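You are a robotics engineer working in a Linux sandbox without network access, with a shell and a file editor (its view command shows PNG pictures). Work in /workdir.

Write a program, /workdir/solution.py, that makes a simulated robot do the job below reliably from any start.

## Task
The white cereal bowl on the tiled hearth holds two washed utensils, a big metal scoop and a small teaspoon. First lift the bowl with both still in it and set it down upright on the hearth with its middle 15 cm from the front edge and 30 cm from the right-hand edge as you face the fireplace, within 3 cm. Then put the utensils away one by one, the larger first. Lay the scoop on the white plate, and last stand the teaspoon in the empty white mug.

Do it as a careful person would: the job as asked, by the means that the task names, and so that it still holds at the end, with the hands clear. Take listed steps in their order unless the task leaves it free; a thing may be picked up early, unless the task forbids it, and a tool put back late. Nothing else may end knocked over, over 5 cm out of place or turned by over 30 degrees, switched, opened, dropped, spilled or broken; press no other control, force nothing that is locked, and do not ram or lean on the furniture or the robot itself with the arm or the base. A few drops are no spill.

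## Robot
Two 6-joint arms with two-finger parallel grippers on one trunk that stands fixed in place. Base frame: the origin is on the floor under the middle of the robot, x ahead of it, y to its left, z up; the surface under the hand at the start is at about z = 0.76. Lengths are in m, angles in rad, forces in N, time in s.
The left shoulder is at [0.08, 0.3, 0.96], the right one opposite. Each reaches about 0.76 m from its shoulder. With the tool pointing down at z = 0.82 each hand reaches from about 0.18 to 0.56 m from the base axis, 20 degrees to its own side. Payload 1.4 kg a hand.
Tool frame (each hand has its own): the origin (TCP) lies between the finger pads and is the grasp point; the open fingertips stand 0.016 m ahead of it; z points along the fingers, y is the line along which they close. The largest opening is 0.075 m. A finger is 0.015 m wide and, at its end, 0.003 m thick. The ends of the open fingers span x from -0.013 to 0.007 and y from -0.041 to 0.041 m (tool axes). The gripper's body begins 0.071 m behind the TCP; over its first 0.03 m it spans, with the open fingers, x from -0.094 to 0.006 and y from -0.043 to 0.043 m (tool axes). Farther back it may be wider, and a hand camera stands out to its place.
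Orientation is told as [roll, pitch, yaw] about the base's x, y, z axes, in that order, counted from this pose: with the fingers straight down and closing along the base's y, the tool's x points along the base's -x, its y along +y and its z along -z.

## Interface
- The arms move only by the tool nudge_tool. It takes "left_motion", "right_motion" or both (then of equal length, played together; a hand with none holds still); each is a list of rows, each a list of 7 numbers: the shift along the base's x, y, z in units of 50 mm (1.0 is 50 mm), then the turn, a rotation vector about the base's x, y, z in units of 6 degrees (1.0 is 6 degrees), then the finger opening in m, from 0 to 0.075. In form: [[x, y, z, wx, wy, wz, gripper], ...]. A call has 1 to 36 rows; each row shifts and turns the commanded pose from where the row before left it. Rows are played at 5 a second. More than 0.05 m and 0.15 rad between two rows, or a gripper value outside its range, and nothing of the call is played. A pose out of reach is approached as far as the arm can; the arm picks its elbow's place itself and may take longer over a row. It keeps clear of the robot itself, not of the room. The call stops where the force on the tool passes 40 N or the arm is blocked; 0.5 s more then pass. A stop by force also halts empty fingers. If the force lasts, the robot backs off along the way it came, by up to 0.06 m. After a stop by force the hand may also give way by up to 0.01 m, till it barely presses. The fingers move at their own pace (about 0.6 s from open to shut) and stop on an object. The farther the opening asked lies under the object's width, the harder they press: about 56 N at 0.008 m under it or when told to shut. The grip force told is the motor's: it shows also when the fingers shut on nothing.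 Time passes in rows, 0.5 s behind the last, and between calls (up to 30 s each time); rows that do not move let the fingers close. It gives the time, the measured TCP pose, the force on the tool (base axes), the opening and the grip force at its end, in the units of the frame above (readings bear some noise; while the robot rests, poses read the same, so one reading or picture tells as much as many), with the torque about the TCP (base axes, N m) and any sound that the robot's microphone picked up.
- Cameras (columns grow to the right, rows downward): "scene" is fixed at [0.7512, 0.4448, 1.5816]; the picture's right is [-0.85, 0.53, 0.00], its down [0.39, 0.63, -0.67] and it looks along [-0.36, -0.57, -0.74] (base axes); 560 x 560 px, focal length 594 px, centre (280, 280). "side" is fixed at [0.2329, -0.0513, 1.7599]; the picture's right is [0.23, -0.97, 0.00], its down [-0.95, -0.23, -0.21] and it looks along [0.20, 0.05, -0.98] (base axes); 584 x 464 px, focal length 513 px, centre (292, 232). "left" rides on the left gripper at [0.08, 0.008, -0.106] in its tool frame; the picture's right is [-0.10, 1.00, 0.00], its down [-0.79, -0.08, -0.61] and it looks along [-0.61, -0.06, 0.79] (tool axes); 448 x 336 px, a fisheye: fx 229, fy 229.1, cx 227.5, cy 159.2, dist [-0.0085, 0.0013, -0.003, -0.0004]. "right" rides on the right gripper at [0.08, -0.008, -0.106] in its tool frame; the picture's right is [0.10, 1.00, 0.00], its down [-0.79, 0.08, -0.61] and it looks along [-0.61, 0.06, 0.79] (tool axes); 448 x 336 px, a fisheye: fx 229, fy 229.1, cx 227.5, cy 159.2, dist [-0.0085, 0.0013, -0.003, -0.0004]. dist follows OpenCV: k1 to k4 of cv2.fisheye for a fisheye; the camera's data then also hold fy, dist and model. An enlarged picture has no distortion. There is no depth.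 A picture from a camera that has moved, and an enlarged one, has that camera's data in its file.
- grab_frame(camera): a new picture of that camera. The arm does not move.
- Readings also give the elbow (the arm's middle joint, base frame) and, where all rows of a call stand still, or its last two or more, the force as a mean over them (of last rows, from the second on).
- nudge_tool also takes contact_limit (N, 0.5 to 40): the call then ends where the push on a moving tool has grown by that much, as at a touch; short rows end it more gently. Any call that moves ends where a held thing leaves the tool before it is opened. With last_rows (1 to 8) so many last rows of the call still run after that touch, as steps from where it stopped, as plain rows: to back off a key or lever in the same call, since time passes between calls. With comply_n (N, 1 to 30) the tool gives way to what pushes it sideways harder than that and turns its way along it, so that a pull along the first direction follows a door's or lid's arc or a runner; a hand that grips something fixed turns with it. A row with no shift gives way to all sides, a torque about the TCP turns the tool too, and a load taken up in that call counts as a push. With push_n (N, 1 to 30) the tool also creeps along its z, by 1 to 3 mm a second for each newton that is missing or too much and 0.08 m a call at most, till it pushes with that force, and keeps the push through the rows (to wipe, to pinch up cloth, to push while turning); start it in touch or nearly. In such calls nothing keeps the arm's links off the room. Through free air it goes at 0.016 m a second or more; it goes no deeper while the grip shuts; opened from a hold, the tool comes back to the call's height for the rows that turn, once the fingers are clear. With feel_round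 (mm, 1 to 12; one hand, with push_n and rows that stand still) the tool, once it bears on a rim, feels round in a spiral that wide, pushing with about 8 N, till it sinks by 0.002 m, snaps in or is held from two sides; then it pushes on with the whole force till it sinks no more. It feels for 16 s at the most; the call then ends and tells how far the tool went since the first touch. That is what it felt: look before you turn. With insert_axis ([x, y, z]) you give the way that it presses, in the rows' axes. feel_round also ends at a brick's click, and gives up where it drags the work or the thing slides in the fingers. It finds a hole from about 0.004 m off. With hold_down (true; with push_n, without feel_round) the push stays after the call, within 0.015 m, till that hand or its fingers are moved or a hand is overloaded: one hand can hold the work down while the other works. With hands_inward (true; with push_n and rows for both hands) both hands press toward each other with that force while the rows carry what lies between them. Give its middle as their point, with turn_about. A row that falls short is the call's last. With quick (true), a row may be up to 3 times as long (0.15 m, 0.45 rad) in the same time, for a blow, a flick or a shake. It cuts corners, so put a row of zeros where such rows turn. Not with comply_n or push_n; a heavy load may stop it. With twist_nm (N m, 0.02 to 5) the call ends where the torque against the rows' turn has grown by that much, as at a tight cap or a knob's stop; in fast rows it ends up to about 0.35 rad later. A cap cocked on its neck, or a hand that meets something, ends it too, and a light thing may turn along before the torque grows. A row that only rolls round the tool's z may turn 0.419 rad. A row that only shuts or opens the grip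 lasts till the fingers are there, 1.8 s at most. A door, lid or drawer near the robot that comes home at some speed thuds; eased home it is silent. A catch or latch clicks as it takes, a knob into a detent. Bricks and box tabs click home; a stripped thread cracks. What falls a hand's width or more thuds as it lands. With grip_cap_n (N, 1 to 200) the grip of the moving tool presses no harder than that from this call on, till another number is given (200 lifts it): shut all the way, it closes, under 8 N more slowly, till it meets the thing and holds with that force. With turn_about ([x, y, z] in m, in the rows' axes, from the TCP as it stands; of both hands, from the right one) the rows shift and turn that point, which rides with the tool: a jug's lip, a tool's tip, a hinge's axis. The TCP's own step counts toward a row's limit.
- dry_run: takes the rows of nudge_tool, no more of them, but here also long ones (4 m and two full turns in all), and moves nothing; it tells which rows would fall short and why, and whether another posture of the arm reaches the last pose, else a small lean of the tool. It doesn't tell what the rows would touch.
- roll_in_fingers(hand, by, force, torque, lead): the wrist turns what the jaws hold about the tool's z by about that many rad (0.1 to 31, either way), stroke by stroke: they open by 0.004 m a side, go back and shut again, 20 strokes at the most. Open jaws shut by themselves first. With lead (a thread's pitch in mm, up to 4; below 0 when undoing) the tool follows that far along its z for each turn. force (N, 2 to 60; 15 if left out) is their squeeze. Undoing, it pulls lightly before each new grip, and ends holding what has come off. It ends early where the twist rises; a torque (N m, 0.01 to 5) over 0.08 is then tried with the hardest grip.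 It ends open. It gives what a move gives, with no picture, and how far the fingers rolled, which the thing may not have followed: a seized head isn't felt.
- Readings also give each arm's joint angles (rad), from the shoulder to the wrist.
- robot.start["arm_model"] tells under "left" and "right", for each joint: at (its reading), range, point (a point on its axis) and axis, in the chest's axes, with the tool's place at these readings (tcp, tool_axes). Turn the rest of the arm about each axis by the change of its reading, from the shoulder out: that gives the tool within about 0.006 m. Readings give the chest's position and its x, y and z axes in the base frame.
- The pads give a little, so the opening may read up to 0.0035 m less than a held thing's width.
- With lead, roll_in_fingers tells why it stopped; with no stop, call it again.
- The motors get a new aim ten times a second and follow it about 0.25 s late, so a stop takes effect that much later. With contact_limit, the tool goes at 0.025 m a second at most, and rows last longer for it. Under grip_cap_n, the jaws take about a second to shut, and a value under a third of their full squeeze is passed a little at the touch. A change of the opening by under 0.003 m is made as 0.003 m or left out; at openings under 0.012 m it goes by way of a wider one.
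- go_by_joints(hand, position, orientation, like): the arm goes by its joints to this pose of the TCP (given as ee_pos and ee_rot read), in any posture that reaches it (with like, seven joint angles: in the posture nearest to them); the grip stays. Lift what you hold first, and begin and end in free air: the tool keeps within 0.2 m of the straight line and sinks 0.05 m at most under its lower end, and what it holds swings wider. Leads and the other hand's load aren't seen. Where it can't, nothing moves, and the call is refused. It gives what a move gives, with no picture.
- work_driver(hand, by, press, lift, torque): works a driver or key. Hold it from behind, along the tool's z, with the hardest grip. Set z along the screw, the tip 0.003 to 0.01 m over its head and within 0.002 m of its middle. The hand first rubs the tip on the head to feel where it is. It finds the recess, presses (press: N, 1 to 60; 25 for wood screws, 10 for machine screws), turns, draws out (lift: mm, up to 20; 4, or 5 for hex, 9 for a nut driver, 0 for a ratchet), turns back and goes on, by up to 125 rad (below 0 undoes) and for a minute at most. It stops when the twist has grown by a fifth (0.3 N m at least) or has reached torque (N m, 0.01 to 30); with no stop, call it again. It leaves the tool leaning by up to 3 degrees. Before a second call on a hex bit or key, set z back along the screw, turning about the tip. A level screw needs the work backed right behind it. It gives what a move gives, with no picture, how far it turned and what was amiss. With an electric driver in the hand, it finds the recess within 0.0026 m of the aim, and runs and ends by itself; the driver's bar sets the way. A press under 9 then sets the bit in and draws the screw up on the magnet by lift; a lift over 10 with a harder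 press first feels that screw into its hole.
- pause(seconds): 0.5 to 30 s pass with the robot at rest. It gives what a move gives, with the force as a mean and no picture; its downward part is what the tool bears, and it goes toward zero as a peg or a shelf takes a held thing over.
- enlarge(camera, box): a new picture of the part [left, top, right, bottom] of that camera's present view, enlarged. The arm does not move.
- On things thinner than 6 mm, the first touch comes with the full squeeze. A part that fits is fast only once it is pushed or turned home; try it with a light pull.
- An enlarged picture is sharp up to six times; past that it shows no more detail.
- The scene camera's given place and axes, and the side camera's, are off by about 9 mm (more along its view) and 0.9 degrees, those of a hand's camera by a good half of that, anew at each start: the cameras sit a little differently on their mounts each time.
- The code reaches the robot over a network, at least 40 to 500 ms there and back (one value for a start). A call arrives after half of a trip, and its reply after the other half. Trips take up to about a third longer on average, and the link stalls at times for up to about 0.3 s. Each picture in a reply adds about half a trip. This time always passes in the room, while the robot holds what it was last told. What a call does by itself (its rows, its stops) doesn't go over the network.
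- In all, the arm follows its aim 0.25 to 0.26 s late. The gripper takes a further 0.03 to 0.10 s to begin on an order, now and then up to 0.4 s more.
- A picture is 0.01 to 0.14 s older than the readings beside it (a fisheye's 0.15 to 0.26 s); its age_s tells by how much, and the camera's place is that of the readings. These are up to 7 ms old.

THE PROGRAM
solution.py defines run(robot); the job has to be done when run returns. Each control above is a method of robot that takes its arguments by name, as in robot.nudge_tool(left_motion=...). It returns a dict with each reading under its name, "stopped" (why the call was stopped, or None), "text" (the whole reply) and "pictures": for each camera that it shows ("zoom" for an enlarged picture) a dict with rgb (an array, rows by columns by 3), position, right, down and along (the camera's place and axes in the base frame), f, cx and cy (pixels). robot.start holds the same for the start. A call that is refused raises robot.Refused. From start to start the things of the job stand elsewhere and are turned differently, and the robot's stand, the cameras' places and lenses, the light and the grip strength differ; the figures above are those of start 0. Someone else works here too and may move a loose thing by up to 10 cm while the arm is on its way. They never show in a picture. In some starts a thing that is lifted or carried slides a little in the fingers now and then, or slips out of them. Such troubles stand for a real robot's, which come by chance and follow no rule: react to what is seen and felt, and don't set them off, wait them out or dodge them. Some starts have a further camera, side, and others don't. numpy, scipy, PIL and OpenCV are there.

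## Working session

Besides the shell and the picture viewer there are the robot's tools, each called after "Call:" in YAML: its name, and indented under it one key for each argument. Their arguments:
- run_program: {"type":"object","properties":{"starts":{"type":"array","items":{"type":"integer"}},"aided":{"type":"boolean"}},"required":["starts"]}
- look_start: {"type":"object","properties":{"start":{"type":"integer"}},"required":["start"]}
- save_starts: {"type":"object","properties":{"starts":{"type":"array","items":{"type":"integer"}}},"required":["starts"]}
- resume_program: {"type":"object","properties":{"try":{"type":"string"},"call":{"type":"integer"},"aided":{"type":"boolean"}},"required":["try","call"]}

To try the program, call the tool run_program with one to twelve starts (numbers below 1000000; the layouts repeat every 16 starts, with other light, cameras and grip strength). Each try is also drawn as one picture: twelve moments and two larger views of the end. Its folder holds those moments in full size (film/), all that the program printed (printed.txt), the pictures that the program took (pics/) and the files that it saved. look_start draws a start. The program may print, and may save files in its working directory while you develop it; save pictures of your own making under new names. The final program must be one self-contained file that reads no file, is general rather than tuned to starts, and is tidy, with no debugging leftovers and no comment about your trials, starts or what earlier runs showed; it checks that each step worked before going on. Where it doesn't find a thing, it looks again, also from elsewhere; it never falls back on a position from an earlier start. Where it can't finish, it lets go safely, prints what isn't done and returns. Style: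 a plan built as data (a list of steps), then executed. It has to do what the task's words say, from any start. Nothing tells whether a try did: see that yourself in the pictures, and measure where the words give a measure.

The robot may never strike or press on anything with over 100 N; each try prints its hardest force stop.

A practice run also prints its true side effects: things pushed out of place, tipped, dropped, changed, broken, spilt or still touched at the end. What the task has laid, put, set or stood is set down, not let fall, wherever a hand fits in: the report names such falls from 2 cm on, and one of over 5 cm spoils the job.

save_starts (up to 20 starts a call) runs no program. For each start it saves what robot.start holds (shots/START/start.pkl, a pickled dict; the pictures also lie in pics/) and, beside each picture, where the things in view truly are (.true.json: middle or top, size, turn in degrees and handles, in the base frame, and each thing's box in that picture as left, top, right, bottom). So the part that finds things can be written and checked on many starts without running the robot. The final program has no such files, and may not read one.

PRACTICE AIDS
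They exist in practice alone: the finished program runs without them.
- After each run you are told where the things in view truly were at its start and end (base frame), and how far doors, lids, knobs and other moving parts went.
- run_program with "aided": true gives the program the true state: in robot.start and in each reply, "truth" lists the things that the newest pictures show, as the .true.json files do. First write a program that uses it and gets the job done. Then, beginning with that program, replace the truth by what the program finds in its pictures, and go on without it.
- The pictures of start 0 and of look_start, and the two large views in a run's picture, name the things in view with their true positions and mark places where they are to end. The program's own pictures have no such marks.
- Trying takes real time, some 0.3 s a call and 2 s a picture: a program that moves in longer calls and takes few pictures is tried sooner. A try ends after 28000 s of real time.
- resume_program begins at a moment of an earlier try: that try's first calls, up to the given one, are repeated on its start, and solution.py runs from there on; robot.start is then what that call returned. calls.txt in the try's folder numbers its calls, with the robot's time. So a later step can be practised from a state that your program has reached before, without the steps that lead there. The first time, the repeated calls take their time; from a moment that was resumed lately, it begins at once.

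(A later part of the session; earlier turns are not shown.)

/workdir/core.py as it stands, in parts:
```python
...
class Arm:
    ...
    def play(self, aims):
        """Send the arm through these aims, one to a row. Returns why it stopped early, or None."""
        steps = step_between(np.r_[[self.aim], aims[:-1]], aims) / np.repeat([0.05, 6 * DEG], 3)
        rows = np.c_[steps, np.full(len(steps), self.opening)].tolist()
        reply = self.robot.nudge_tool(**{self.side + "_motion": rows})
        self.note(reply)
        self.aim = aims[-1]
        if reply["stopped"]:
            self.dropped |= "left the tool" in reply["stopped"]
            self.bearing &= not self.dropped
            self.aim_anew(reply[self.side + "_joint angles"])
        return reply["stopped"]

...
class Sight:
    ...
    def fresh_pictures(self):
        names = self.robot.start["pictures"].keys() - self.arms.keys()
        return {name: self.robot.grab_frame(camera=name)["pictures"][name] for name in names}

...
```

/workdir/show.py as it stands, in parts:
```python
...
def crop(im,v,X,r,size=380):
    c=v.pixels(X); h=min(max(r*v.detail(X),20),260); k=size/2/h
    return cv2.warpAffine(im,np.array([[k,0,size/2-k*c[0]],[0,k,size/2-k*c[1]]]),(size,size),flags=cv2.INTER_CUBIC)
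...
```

View /tmp/ends.png

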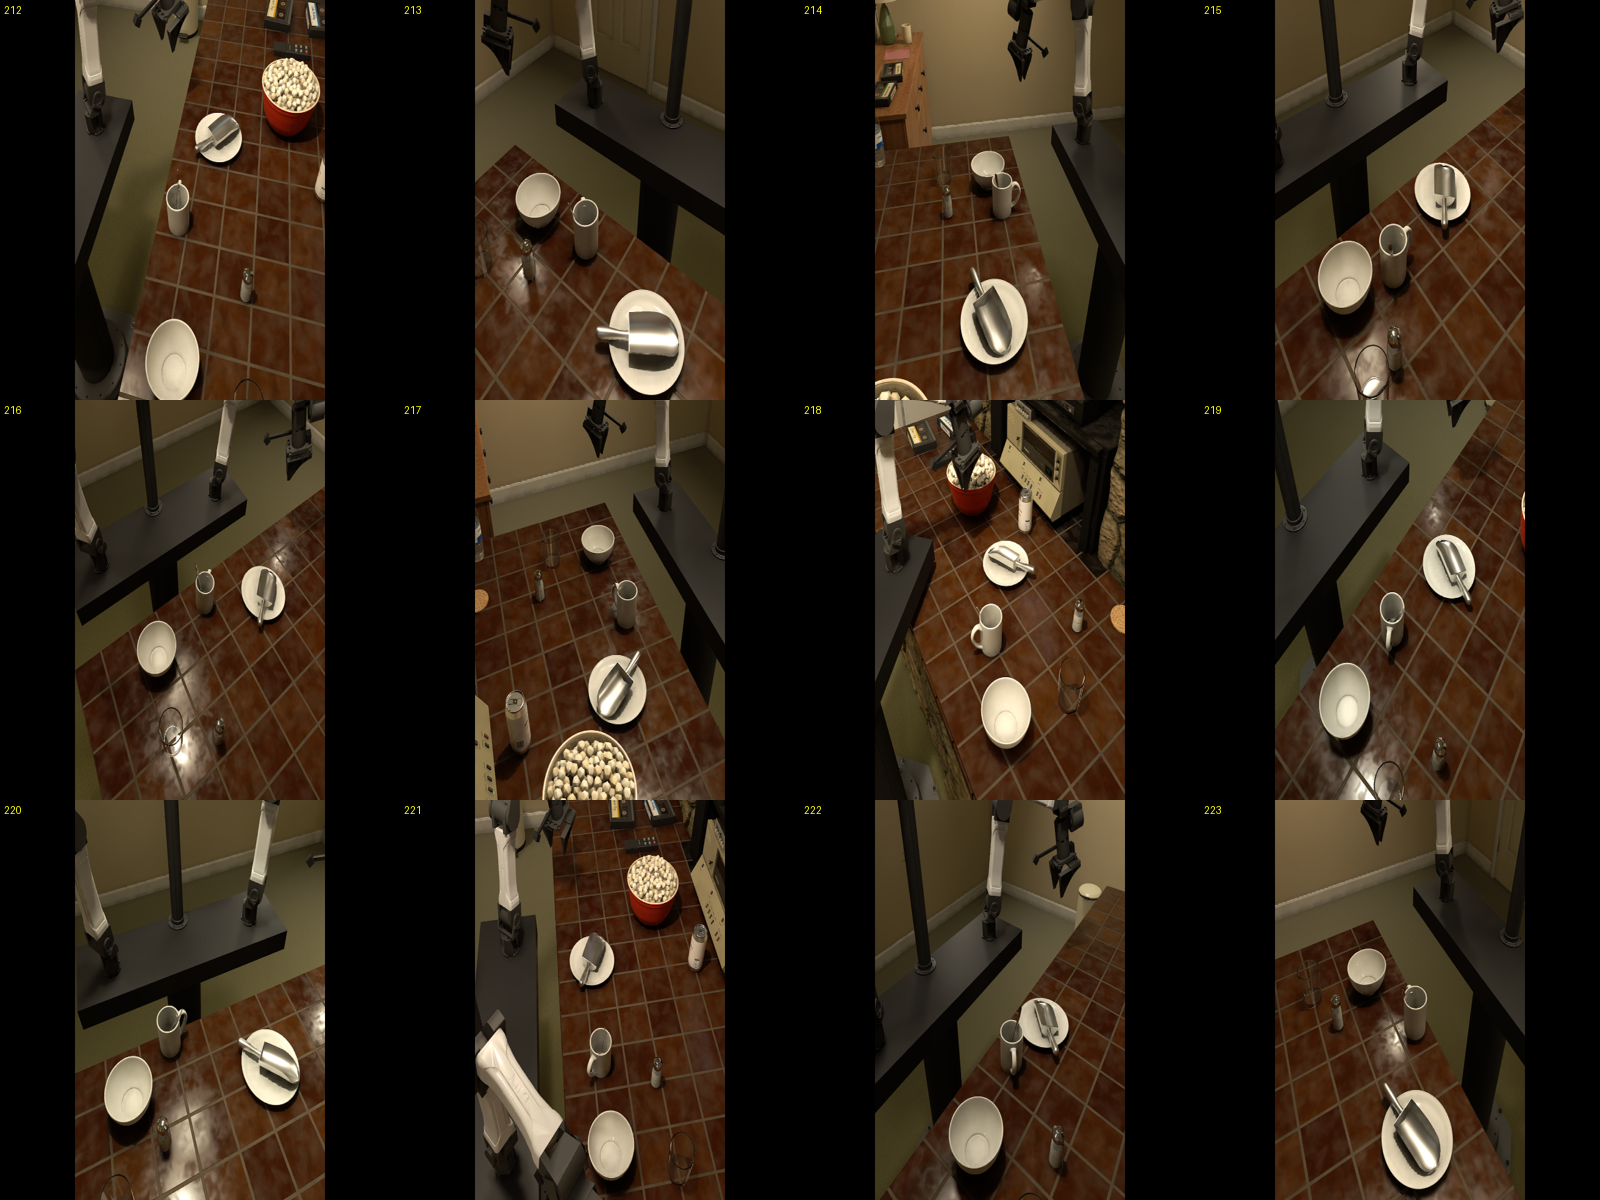

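```bash
cd /workdir; awk '$2>230 && $2<292' runs/051_start212/calls.txt | tr '\n' ';' | sed 's/nudge_tool/N/g; s/grab_frame/G/g; s/enlarge/E/g'; echo; python - <<'E'
from PIL import Image, ImageDraw
import glob
fs=sorted(glob.glob('runs/051_start212/pics/*_scene.png')); print([f[-13:-10] for f in fs])
W=330; fs=fs[3:13]; im=Image.new('RGB',(W*5,W*2))
for i,f in enumerate(fs):
    p=Image.open(f).convert('RGB').resize((W,W)); ImageDraw.Draw(p).text((4,4),f[-13:],fill='yellow'); im.paste(p,((i%5)*W,(i//5)*W))
im.save('/tmp/m212.png')
E
```

```text
83 230.7 s N;84 232.2 s N;85 233.7 s N;86 235.7 s N;87 237.2 s N;88 239.1 s N;89 241.3 s N;90 243.5 s N;91 247.6 s N;92 247.7 s G;93 247.9 s G;94 250.0 s E;95 250.2 s E;96 261.9 s N;97 262.0 s G;98 262.2 s E;99 262.3 s E;100 270.6 s N;101 272.6 s N;102 274.6 s N;103 276.6 s N;104 278.0 s N;105 279.4 s N;106 282.3 s N;107 287.1 s N;108 287.1 s G;109 287.3 s E;110 287.5 s E;111 287.6 s G;112 287.8 s G;
['000', '022', '027', '047', '055', '069', '090', '097', '109', '130', '137', '148', '172', '178', '192']
```

View /tmp/m212.png

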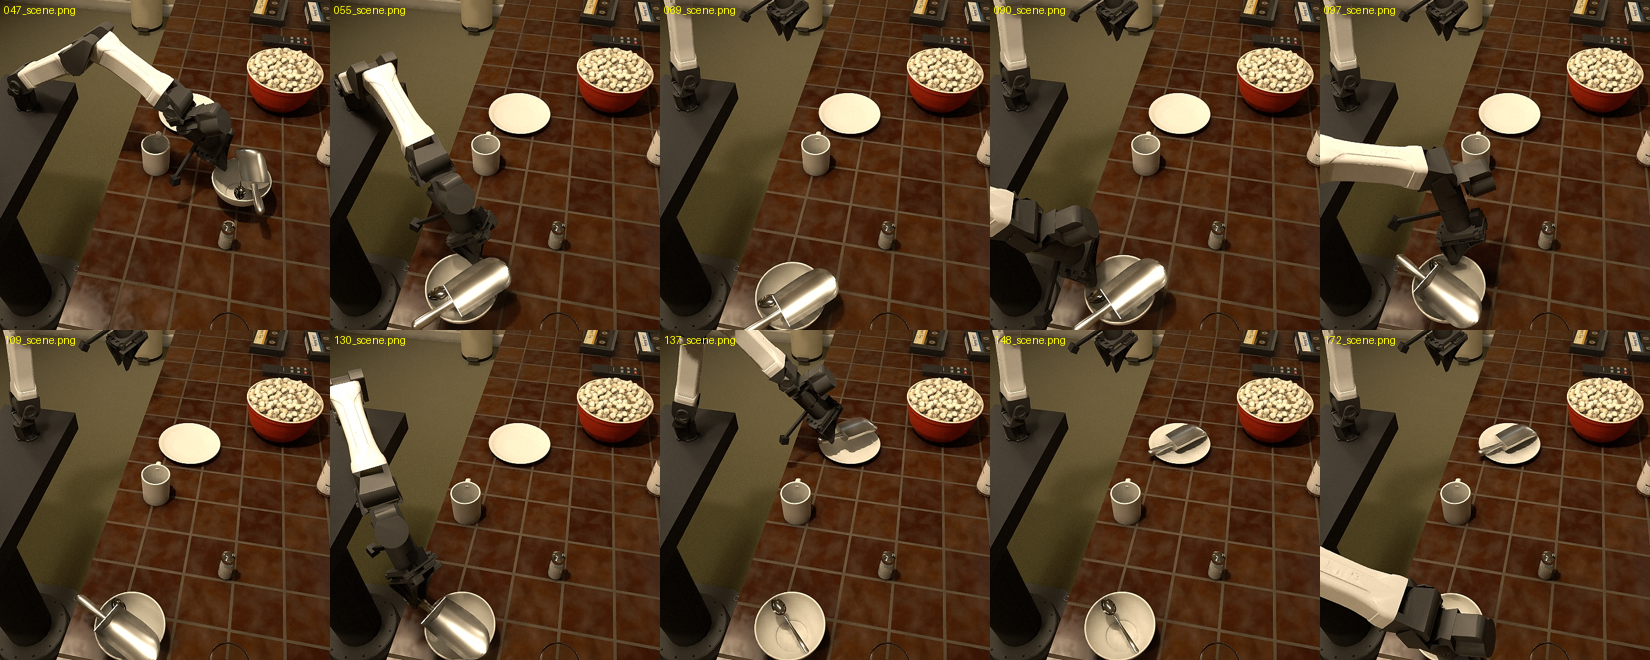

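Call:
run_program:
  starts: [224,225,226,227]

```text
start 224: the program ran to its end; ended at 359 s after 133 calls; force stops 0; side effects: none; picture: runs/052_start224/film.png
truly, at the start (base frame, m): cereal bowl middle [0.66, -0.076, 0.794], turned -90.0 degrees; hearth front strip top [0.445, 0.4, 0.76], turned -90.0 degrees; popcorn scoop middle [0.684, -0.079, 0.841], turned -78.0 degrees; side plate middle [0.493, 0.152, 0.77], turned -157.0 degrees; teaspoon middle [0.66, -0.077, 0.824], turned -90.0 degrees; mug middle [0.404, -0.06, 0.807], turned -5.0 degrees; salt shaker middle [0.64, -0.216, 0.804], turned -90.0 degrees; tumbler middle [0.66, -0.3, 0.806], turned -90.0 degrees; popcorn bowl middle [0.765, 0.537, 0.825], turned -90.0 degrees
truly, at the end (base frame, m): cereal bowl middle [0.446, -0.251, 0.794], turned -44.0 degrees; hearth front strip top [0.445, 0.4, 0.76], turned -90.0 degrees; popcorn scoop middle [0.517, 0.135, 0.788], turned -38.0 degrees; side plate middle [0.493, 0.152, 0.77], turned -157.0 degrees; teaspoon middle [0.377, -0.036, 0.833], turned -75.0 degrees; mug middle [0.404, -0.06, 0.807], turned -5.0 degrees
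truly, parts that move: orange can ring pull turns from 0 (shut) to 100 (open) degrees: -0 at the start, -0 to -0 on the way, -0 at the end
All done.

start 225: the program ran to its end; ended at 309 s after 134 calls; force stops 0; side effects: none; picture: runs/052_start225/film.png
truly, at the start (base frame, m): cereal bowl middle [0.66, 0.088, 0.794], turned -90.0 degrees; hearth front strip top [0.445, 0.4, 0.76], turned -90.0 degrees; popcorn scoop middle [0.683, 0.085, 0.841], turned -79.0 degrees; side plate middle [0.448, 0.282, 0.77], turned 81.0 degrees; teaspoon middle [0.66, 0.087, 0.824], turned -90.0 degrees; mug middle [0.399, 0.035, 0.807], turned 134.0 degrees; tumbler middle [0.66, -0.3, 0.806], turned -90.0 degrees; salt shaker middle [0.64, -0.052, 0.804], turned -90.0 degrees; popcorn bowl middle [0.765, 0.537, 0.825], turned -90.0 degrees
truly, at the end (base frame, m): cereal bowl middle [0.452, -0.252, 0.794], turned -105.0 degrees; hearth front strip top [0.445, 0.4, 0.76], turned -90.0 degrees; popcorn scoop middle [0.468, 0.263, 0.79], turned -57.0 degrees; side plate middle [0.448, 0.282, 0.77], turned 81.0 degrees; teaspoon middle [0.432, 0.022, 0.83], turned -171.0 degrees; mug middle [0.399, 0.035, 0.807], turned 134.0 degrees
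truly, parts that move: orange can ring pull turns from 0 (shut) to 100 (open) degrees: -0 at the start, -0 to -0 on the way, -0 at the end
All done.

start 226: the program ran to its end; ended at 314 s after 136 calls; force stops 0; side effects: none; picture: runs/052_start226/film.png
truly, at the start (base frame, m): cereal bowl middle [0.578, -0.02, 0.794], turned -90.0 degrees; hearth front strip top [0.445, 0.4, 0.76], turned -90.0 degrees; popcorn scoop middle [0.604, -0.024, 0.841], turned -76.0 degrees; side plate middle [0.43, 0.258, 0.77], turned -139.0 degrees; teaspoon middle [0.578, -0.021, 0.824], turned -90.0 degrees; mug middle [0.382, -0.032, 0.807], turned 75.0 degrees; salt shaker middle [0.558, -0.16, 0.804], turned -90.0 degrees; tumbler middle [0.66, -0.3, 0.806], turned -90.0 degrees; popcorn bowl middle [0.765, 0.537, 0.825], turned -90.0 degrees
truly, at the end (base frame, m): cereal bowl middle [0.451, -0.246, 0.794], turned -167.0 degrees; hearth front strip top [0.445, 0.4, 0.76], turned -90.0 degrees; popcorn scoop middle [0.415, 0.238, 0.79], turned -120.0 degrees; side plate middle [0.43, 0.258, 0.77], turned -139.0 degrees; teaspoon middle [0.397, -0.051, 0.831], turned 172.0 degrees; mug middle [0.382, -0.032, 0.807], turned 75.0 degrees
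truly, parts that move: orange can ring pull turns from 0 (shut) to 100 (open) degrees: -0 at the start, -0 to -0 on the way, -0 at the end
All done.

start 227: the program ran to its end; ended at 480 s after 168 calls; force stops 0; side effects: none; picture: runs/052_start227/film.png
truly, at the start (base frame, m): cereal bowl middle [0.744, 0.362, 0.794], turned -45.0 degrees; popcorn scoop middle [0.765, 0.378, 0.841], turned -31.0 degrees; side plate middle [0.518, 0.419, 0.77], turned -45.0 degrees; teaspoon middle [0.745, 0.361, 0.824], turned -45.0 degrees; mug middle [0.491, 0.135, 0.807], turned -167.0 degrees; orange can ring pull middle [0.589, 0.633, 0.888], turned to -0.0 degrees (shut 0.0, open 100.0); orange drink can middle [0.586, 0.631, 0.825], turned -63.0 degrees; popcorn bowl middle [0.303, 0.709, 0.825], turned -45.0 degrees; salt shaker middle [0.829, 0.249, 0.804], turned -45.0 degrees
truly, at the end (base frame, m): cereal bowl middle [0.631, -0.07, 0.794], turned -122.0 degrees; hearth front strip top [0.173, 0.385, 0.76], turned -45.0 degrees; popcorn scoop middle [0.518, 0.415, 0.793], turned -34.0 degrees; side plate middle [0.518, 0.419, 0.77], turned -45.0 degrees; teaspoon middle [0.493, 0.118, 0.833], turned 47.0 degrees; mug middle [0.491, 0.135, 0.807], turned -167.0 degrees; popcorn bowl middle [0.303, 0.709, 0.825], turned -45.0 degrees; orange can ring pull middle [0.589, 0.633, 0.888], turned to -0.0 degrees (shut 0.0, open 100.0); orange drink can middle [0.586, 0.631, 0.825], turned -63.0 degrees; recorder stop button middle [0.596, 0.756, 0.841], slid to -0.0 (shut 0.0, open 0.002); tracking knob middle [0.502, 0.882, 0.933], turned to -0.0 degrees (shut -90.0, open 90.0); recorder pause button middle [0.631, 0.72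, 0.84], slid to -0.0 (shut 0.0, open 0.002); selector sixth input button middle [0.551, 0.86, 1.016], slid to -0.0 (shut 0.0, open 0.003); selector fifth input button middle [0.54, 0.872, 1.016], slid to -0.0 (shut 0.0, open 0.003); cassette slot flap middle [0.619, 0.795, 0.959], turned to -0.0 degrees (shut 0.0, open 90.0); selector fourth input button middle [0.528, 0.884, 1.016], slid to -0.0 (shut 0.0, open 0.003)
truly, parts that move: orange can ring pull turns from 0 (shut) to 100 (open) degrees: -0 at the start, -0 to -0 on the way, -0 at the end; sound switch slides from 0 (shut) to 7 (open) mm: 0 at the start, 0 to 0 on the way, 0 at the end; repeat switch slides from 0 (shut) to 7 (open) mm: 0 at the start, 0 to 0 on the way, 0 at the end; key lock switch slides from 0 (shut) to 7 (open) mm: 0 at the start, 0 to 0 on the way, 0 at the end; recorder stop button slides from 0 (shut) to 2 (open) mm: -0 at the start, -0 to -0 on the way, -0 at the end; recorder pause button slides from 0 (shut) to 2 (open) mm: -0 at the start, -0 to -0 on the way, -0 at the end; recorder record button slides from 0 (shut) to 2 (open) mm: -0 at the start, -0 to -0 on the way, -0 at the end; cassette slot flap turns from 0 (shut) to 90 (open) degrees: -0 at the start, -0 to -0 on the way, -0 at the end
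All done.
```

```bash
cd /workdir; python - <<'E'
from PIL import Image, ImageDraw
import glob
im=Image.new('RGB',(1600,400))
for i,d in enumerate(sorted(glob.glob('runs/052_start2*'))):
    p=Image.open(d+'/film.png').convert('RGB').crop((120,600,520,1000)); ImageDraw.Draw(p).text((4,4),d[-3:],fill='white'); im.paste(p,(i*400,0))
im.save('/tmp/ends.png')
E
for r in runs/052_start2*; do echo "$r gbj=$(grep -c go_by $r/calls.txt)"; done; md5sum solution.py runs/052_start227/solution.py; grep -n "^import\|^from" solution.py; grep -nic "truth\|open(\|pickle\|debug" solution.py
```

```text
runs/052_start224 gbj=0
runs/052_start225 gbj=0
runs/052_start226 gbj=0
runs/052_start227 gbj=0
c02af45f96d30a22884a9534af41bce5  solution.py
c02af45f96d30a22884a9534af41bce5  runs/052_start227/solution.py
7:import contextlib
8:import copy
9:from dataclasses import dataclass, replace
10:from typing import Callable
12:import cv2
13:import numpy as np
14:from scipy import ndimage
15:from scipy.optimize import least_squares
16:from scipy.spatial import cKDTree
17:from scipy.spatial.transform import Rotation
0
```

View /tmp/ends.png

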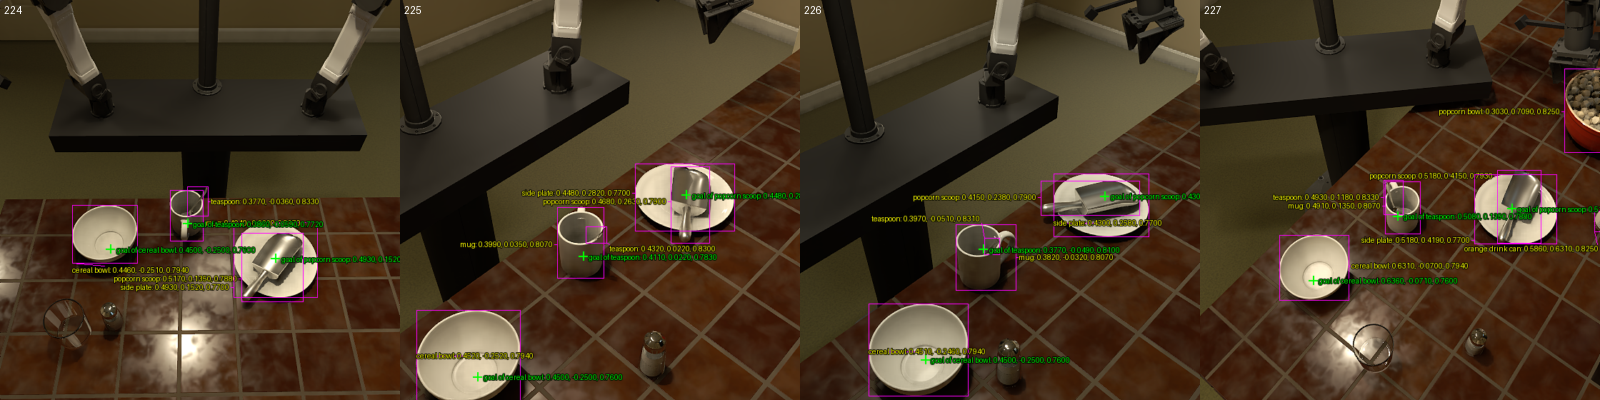

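```bash
cd /workdir && md5sum solution.py && python3 -c "import ast;ast.parse(open('solution.py').read());print('parses')" && wc -l solution.py && (grep -nE 'truth|open\(|pickle|imread|imwrite|np\.load|np\.save' solution.py || echo 'no truth or file use')
```

```text
c02af45f96d30a22884a9534af41bce5  solution.py
parses
2351 solution.py
no truth or file use
```

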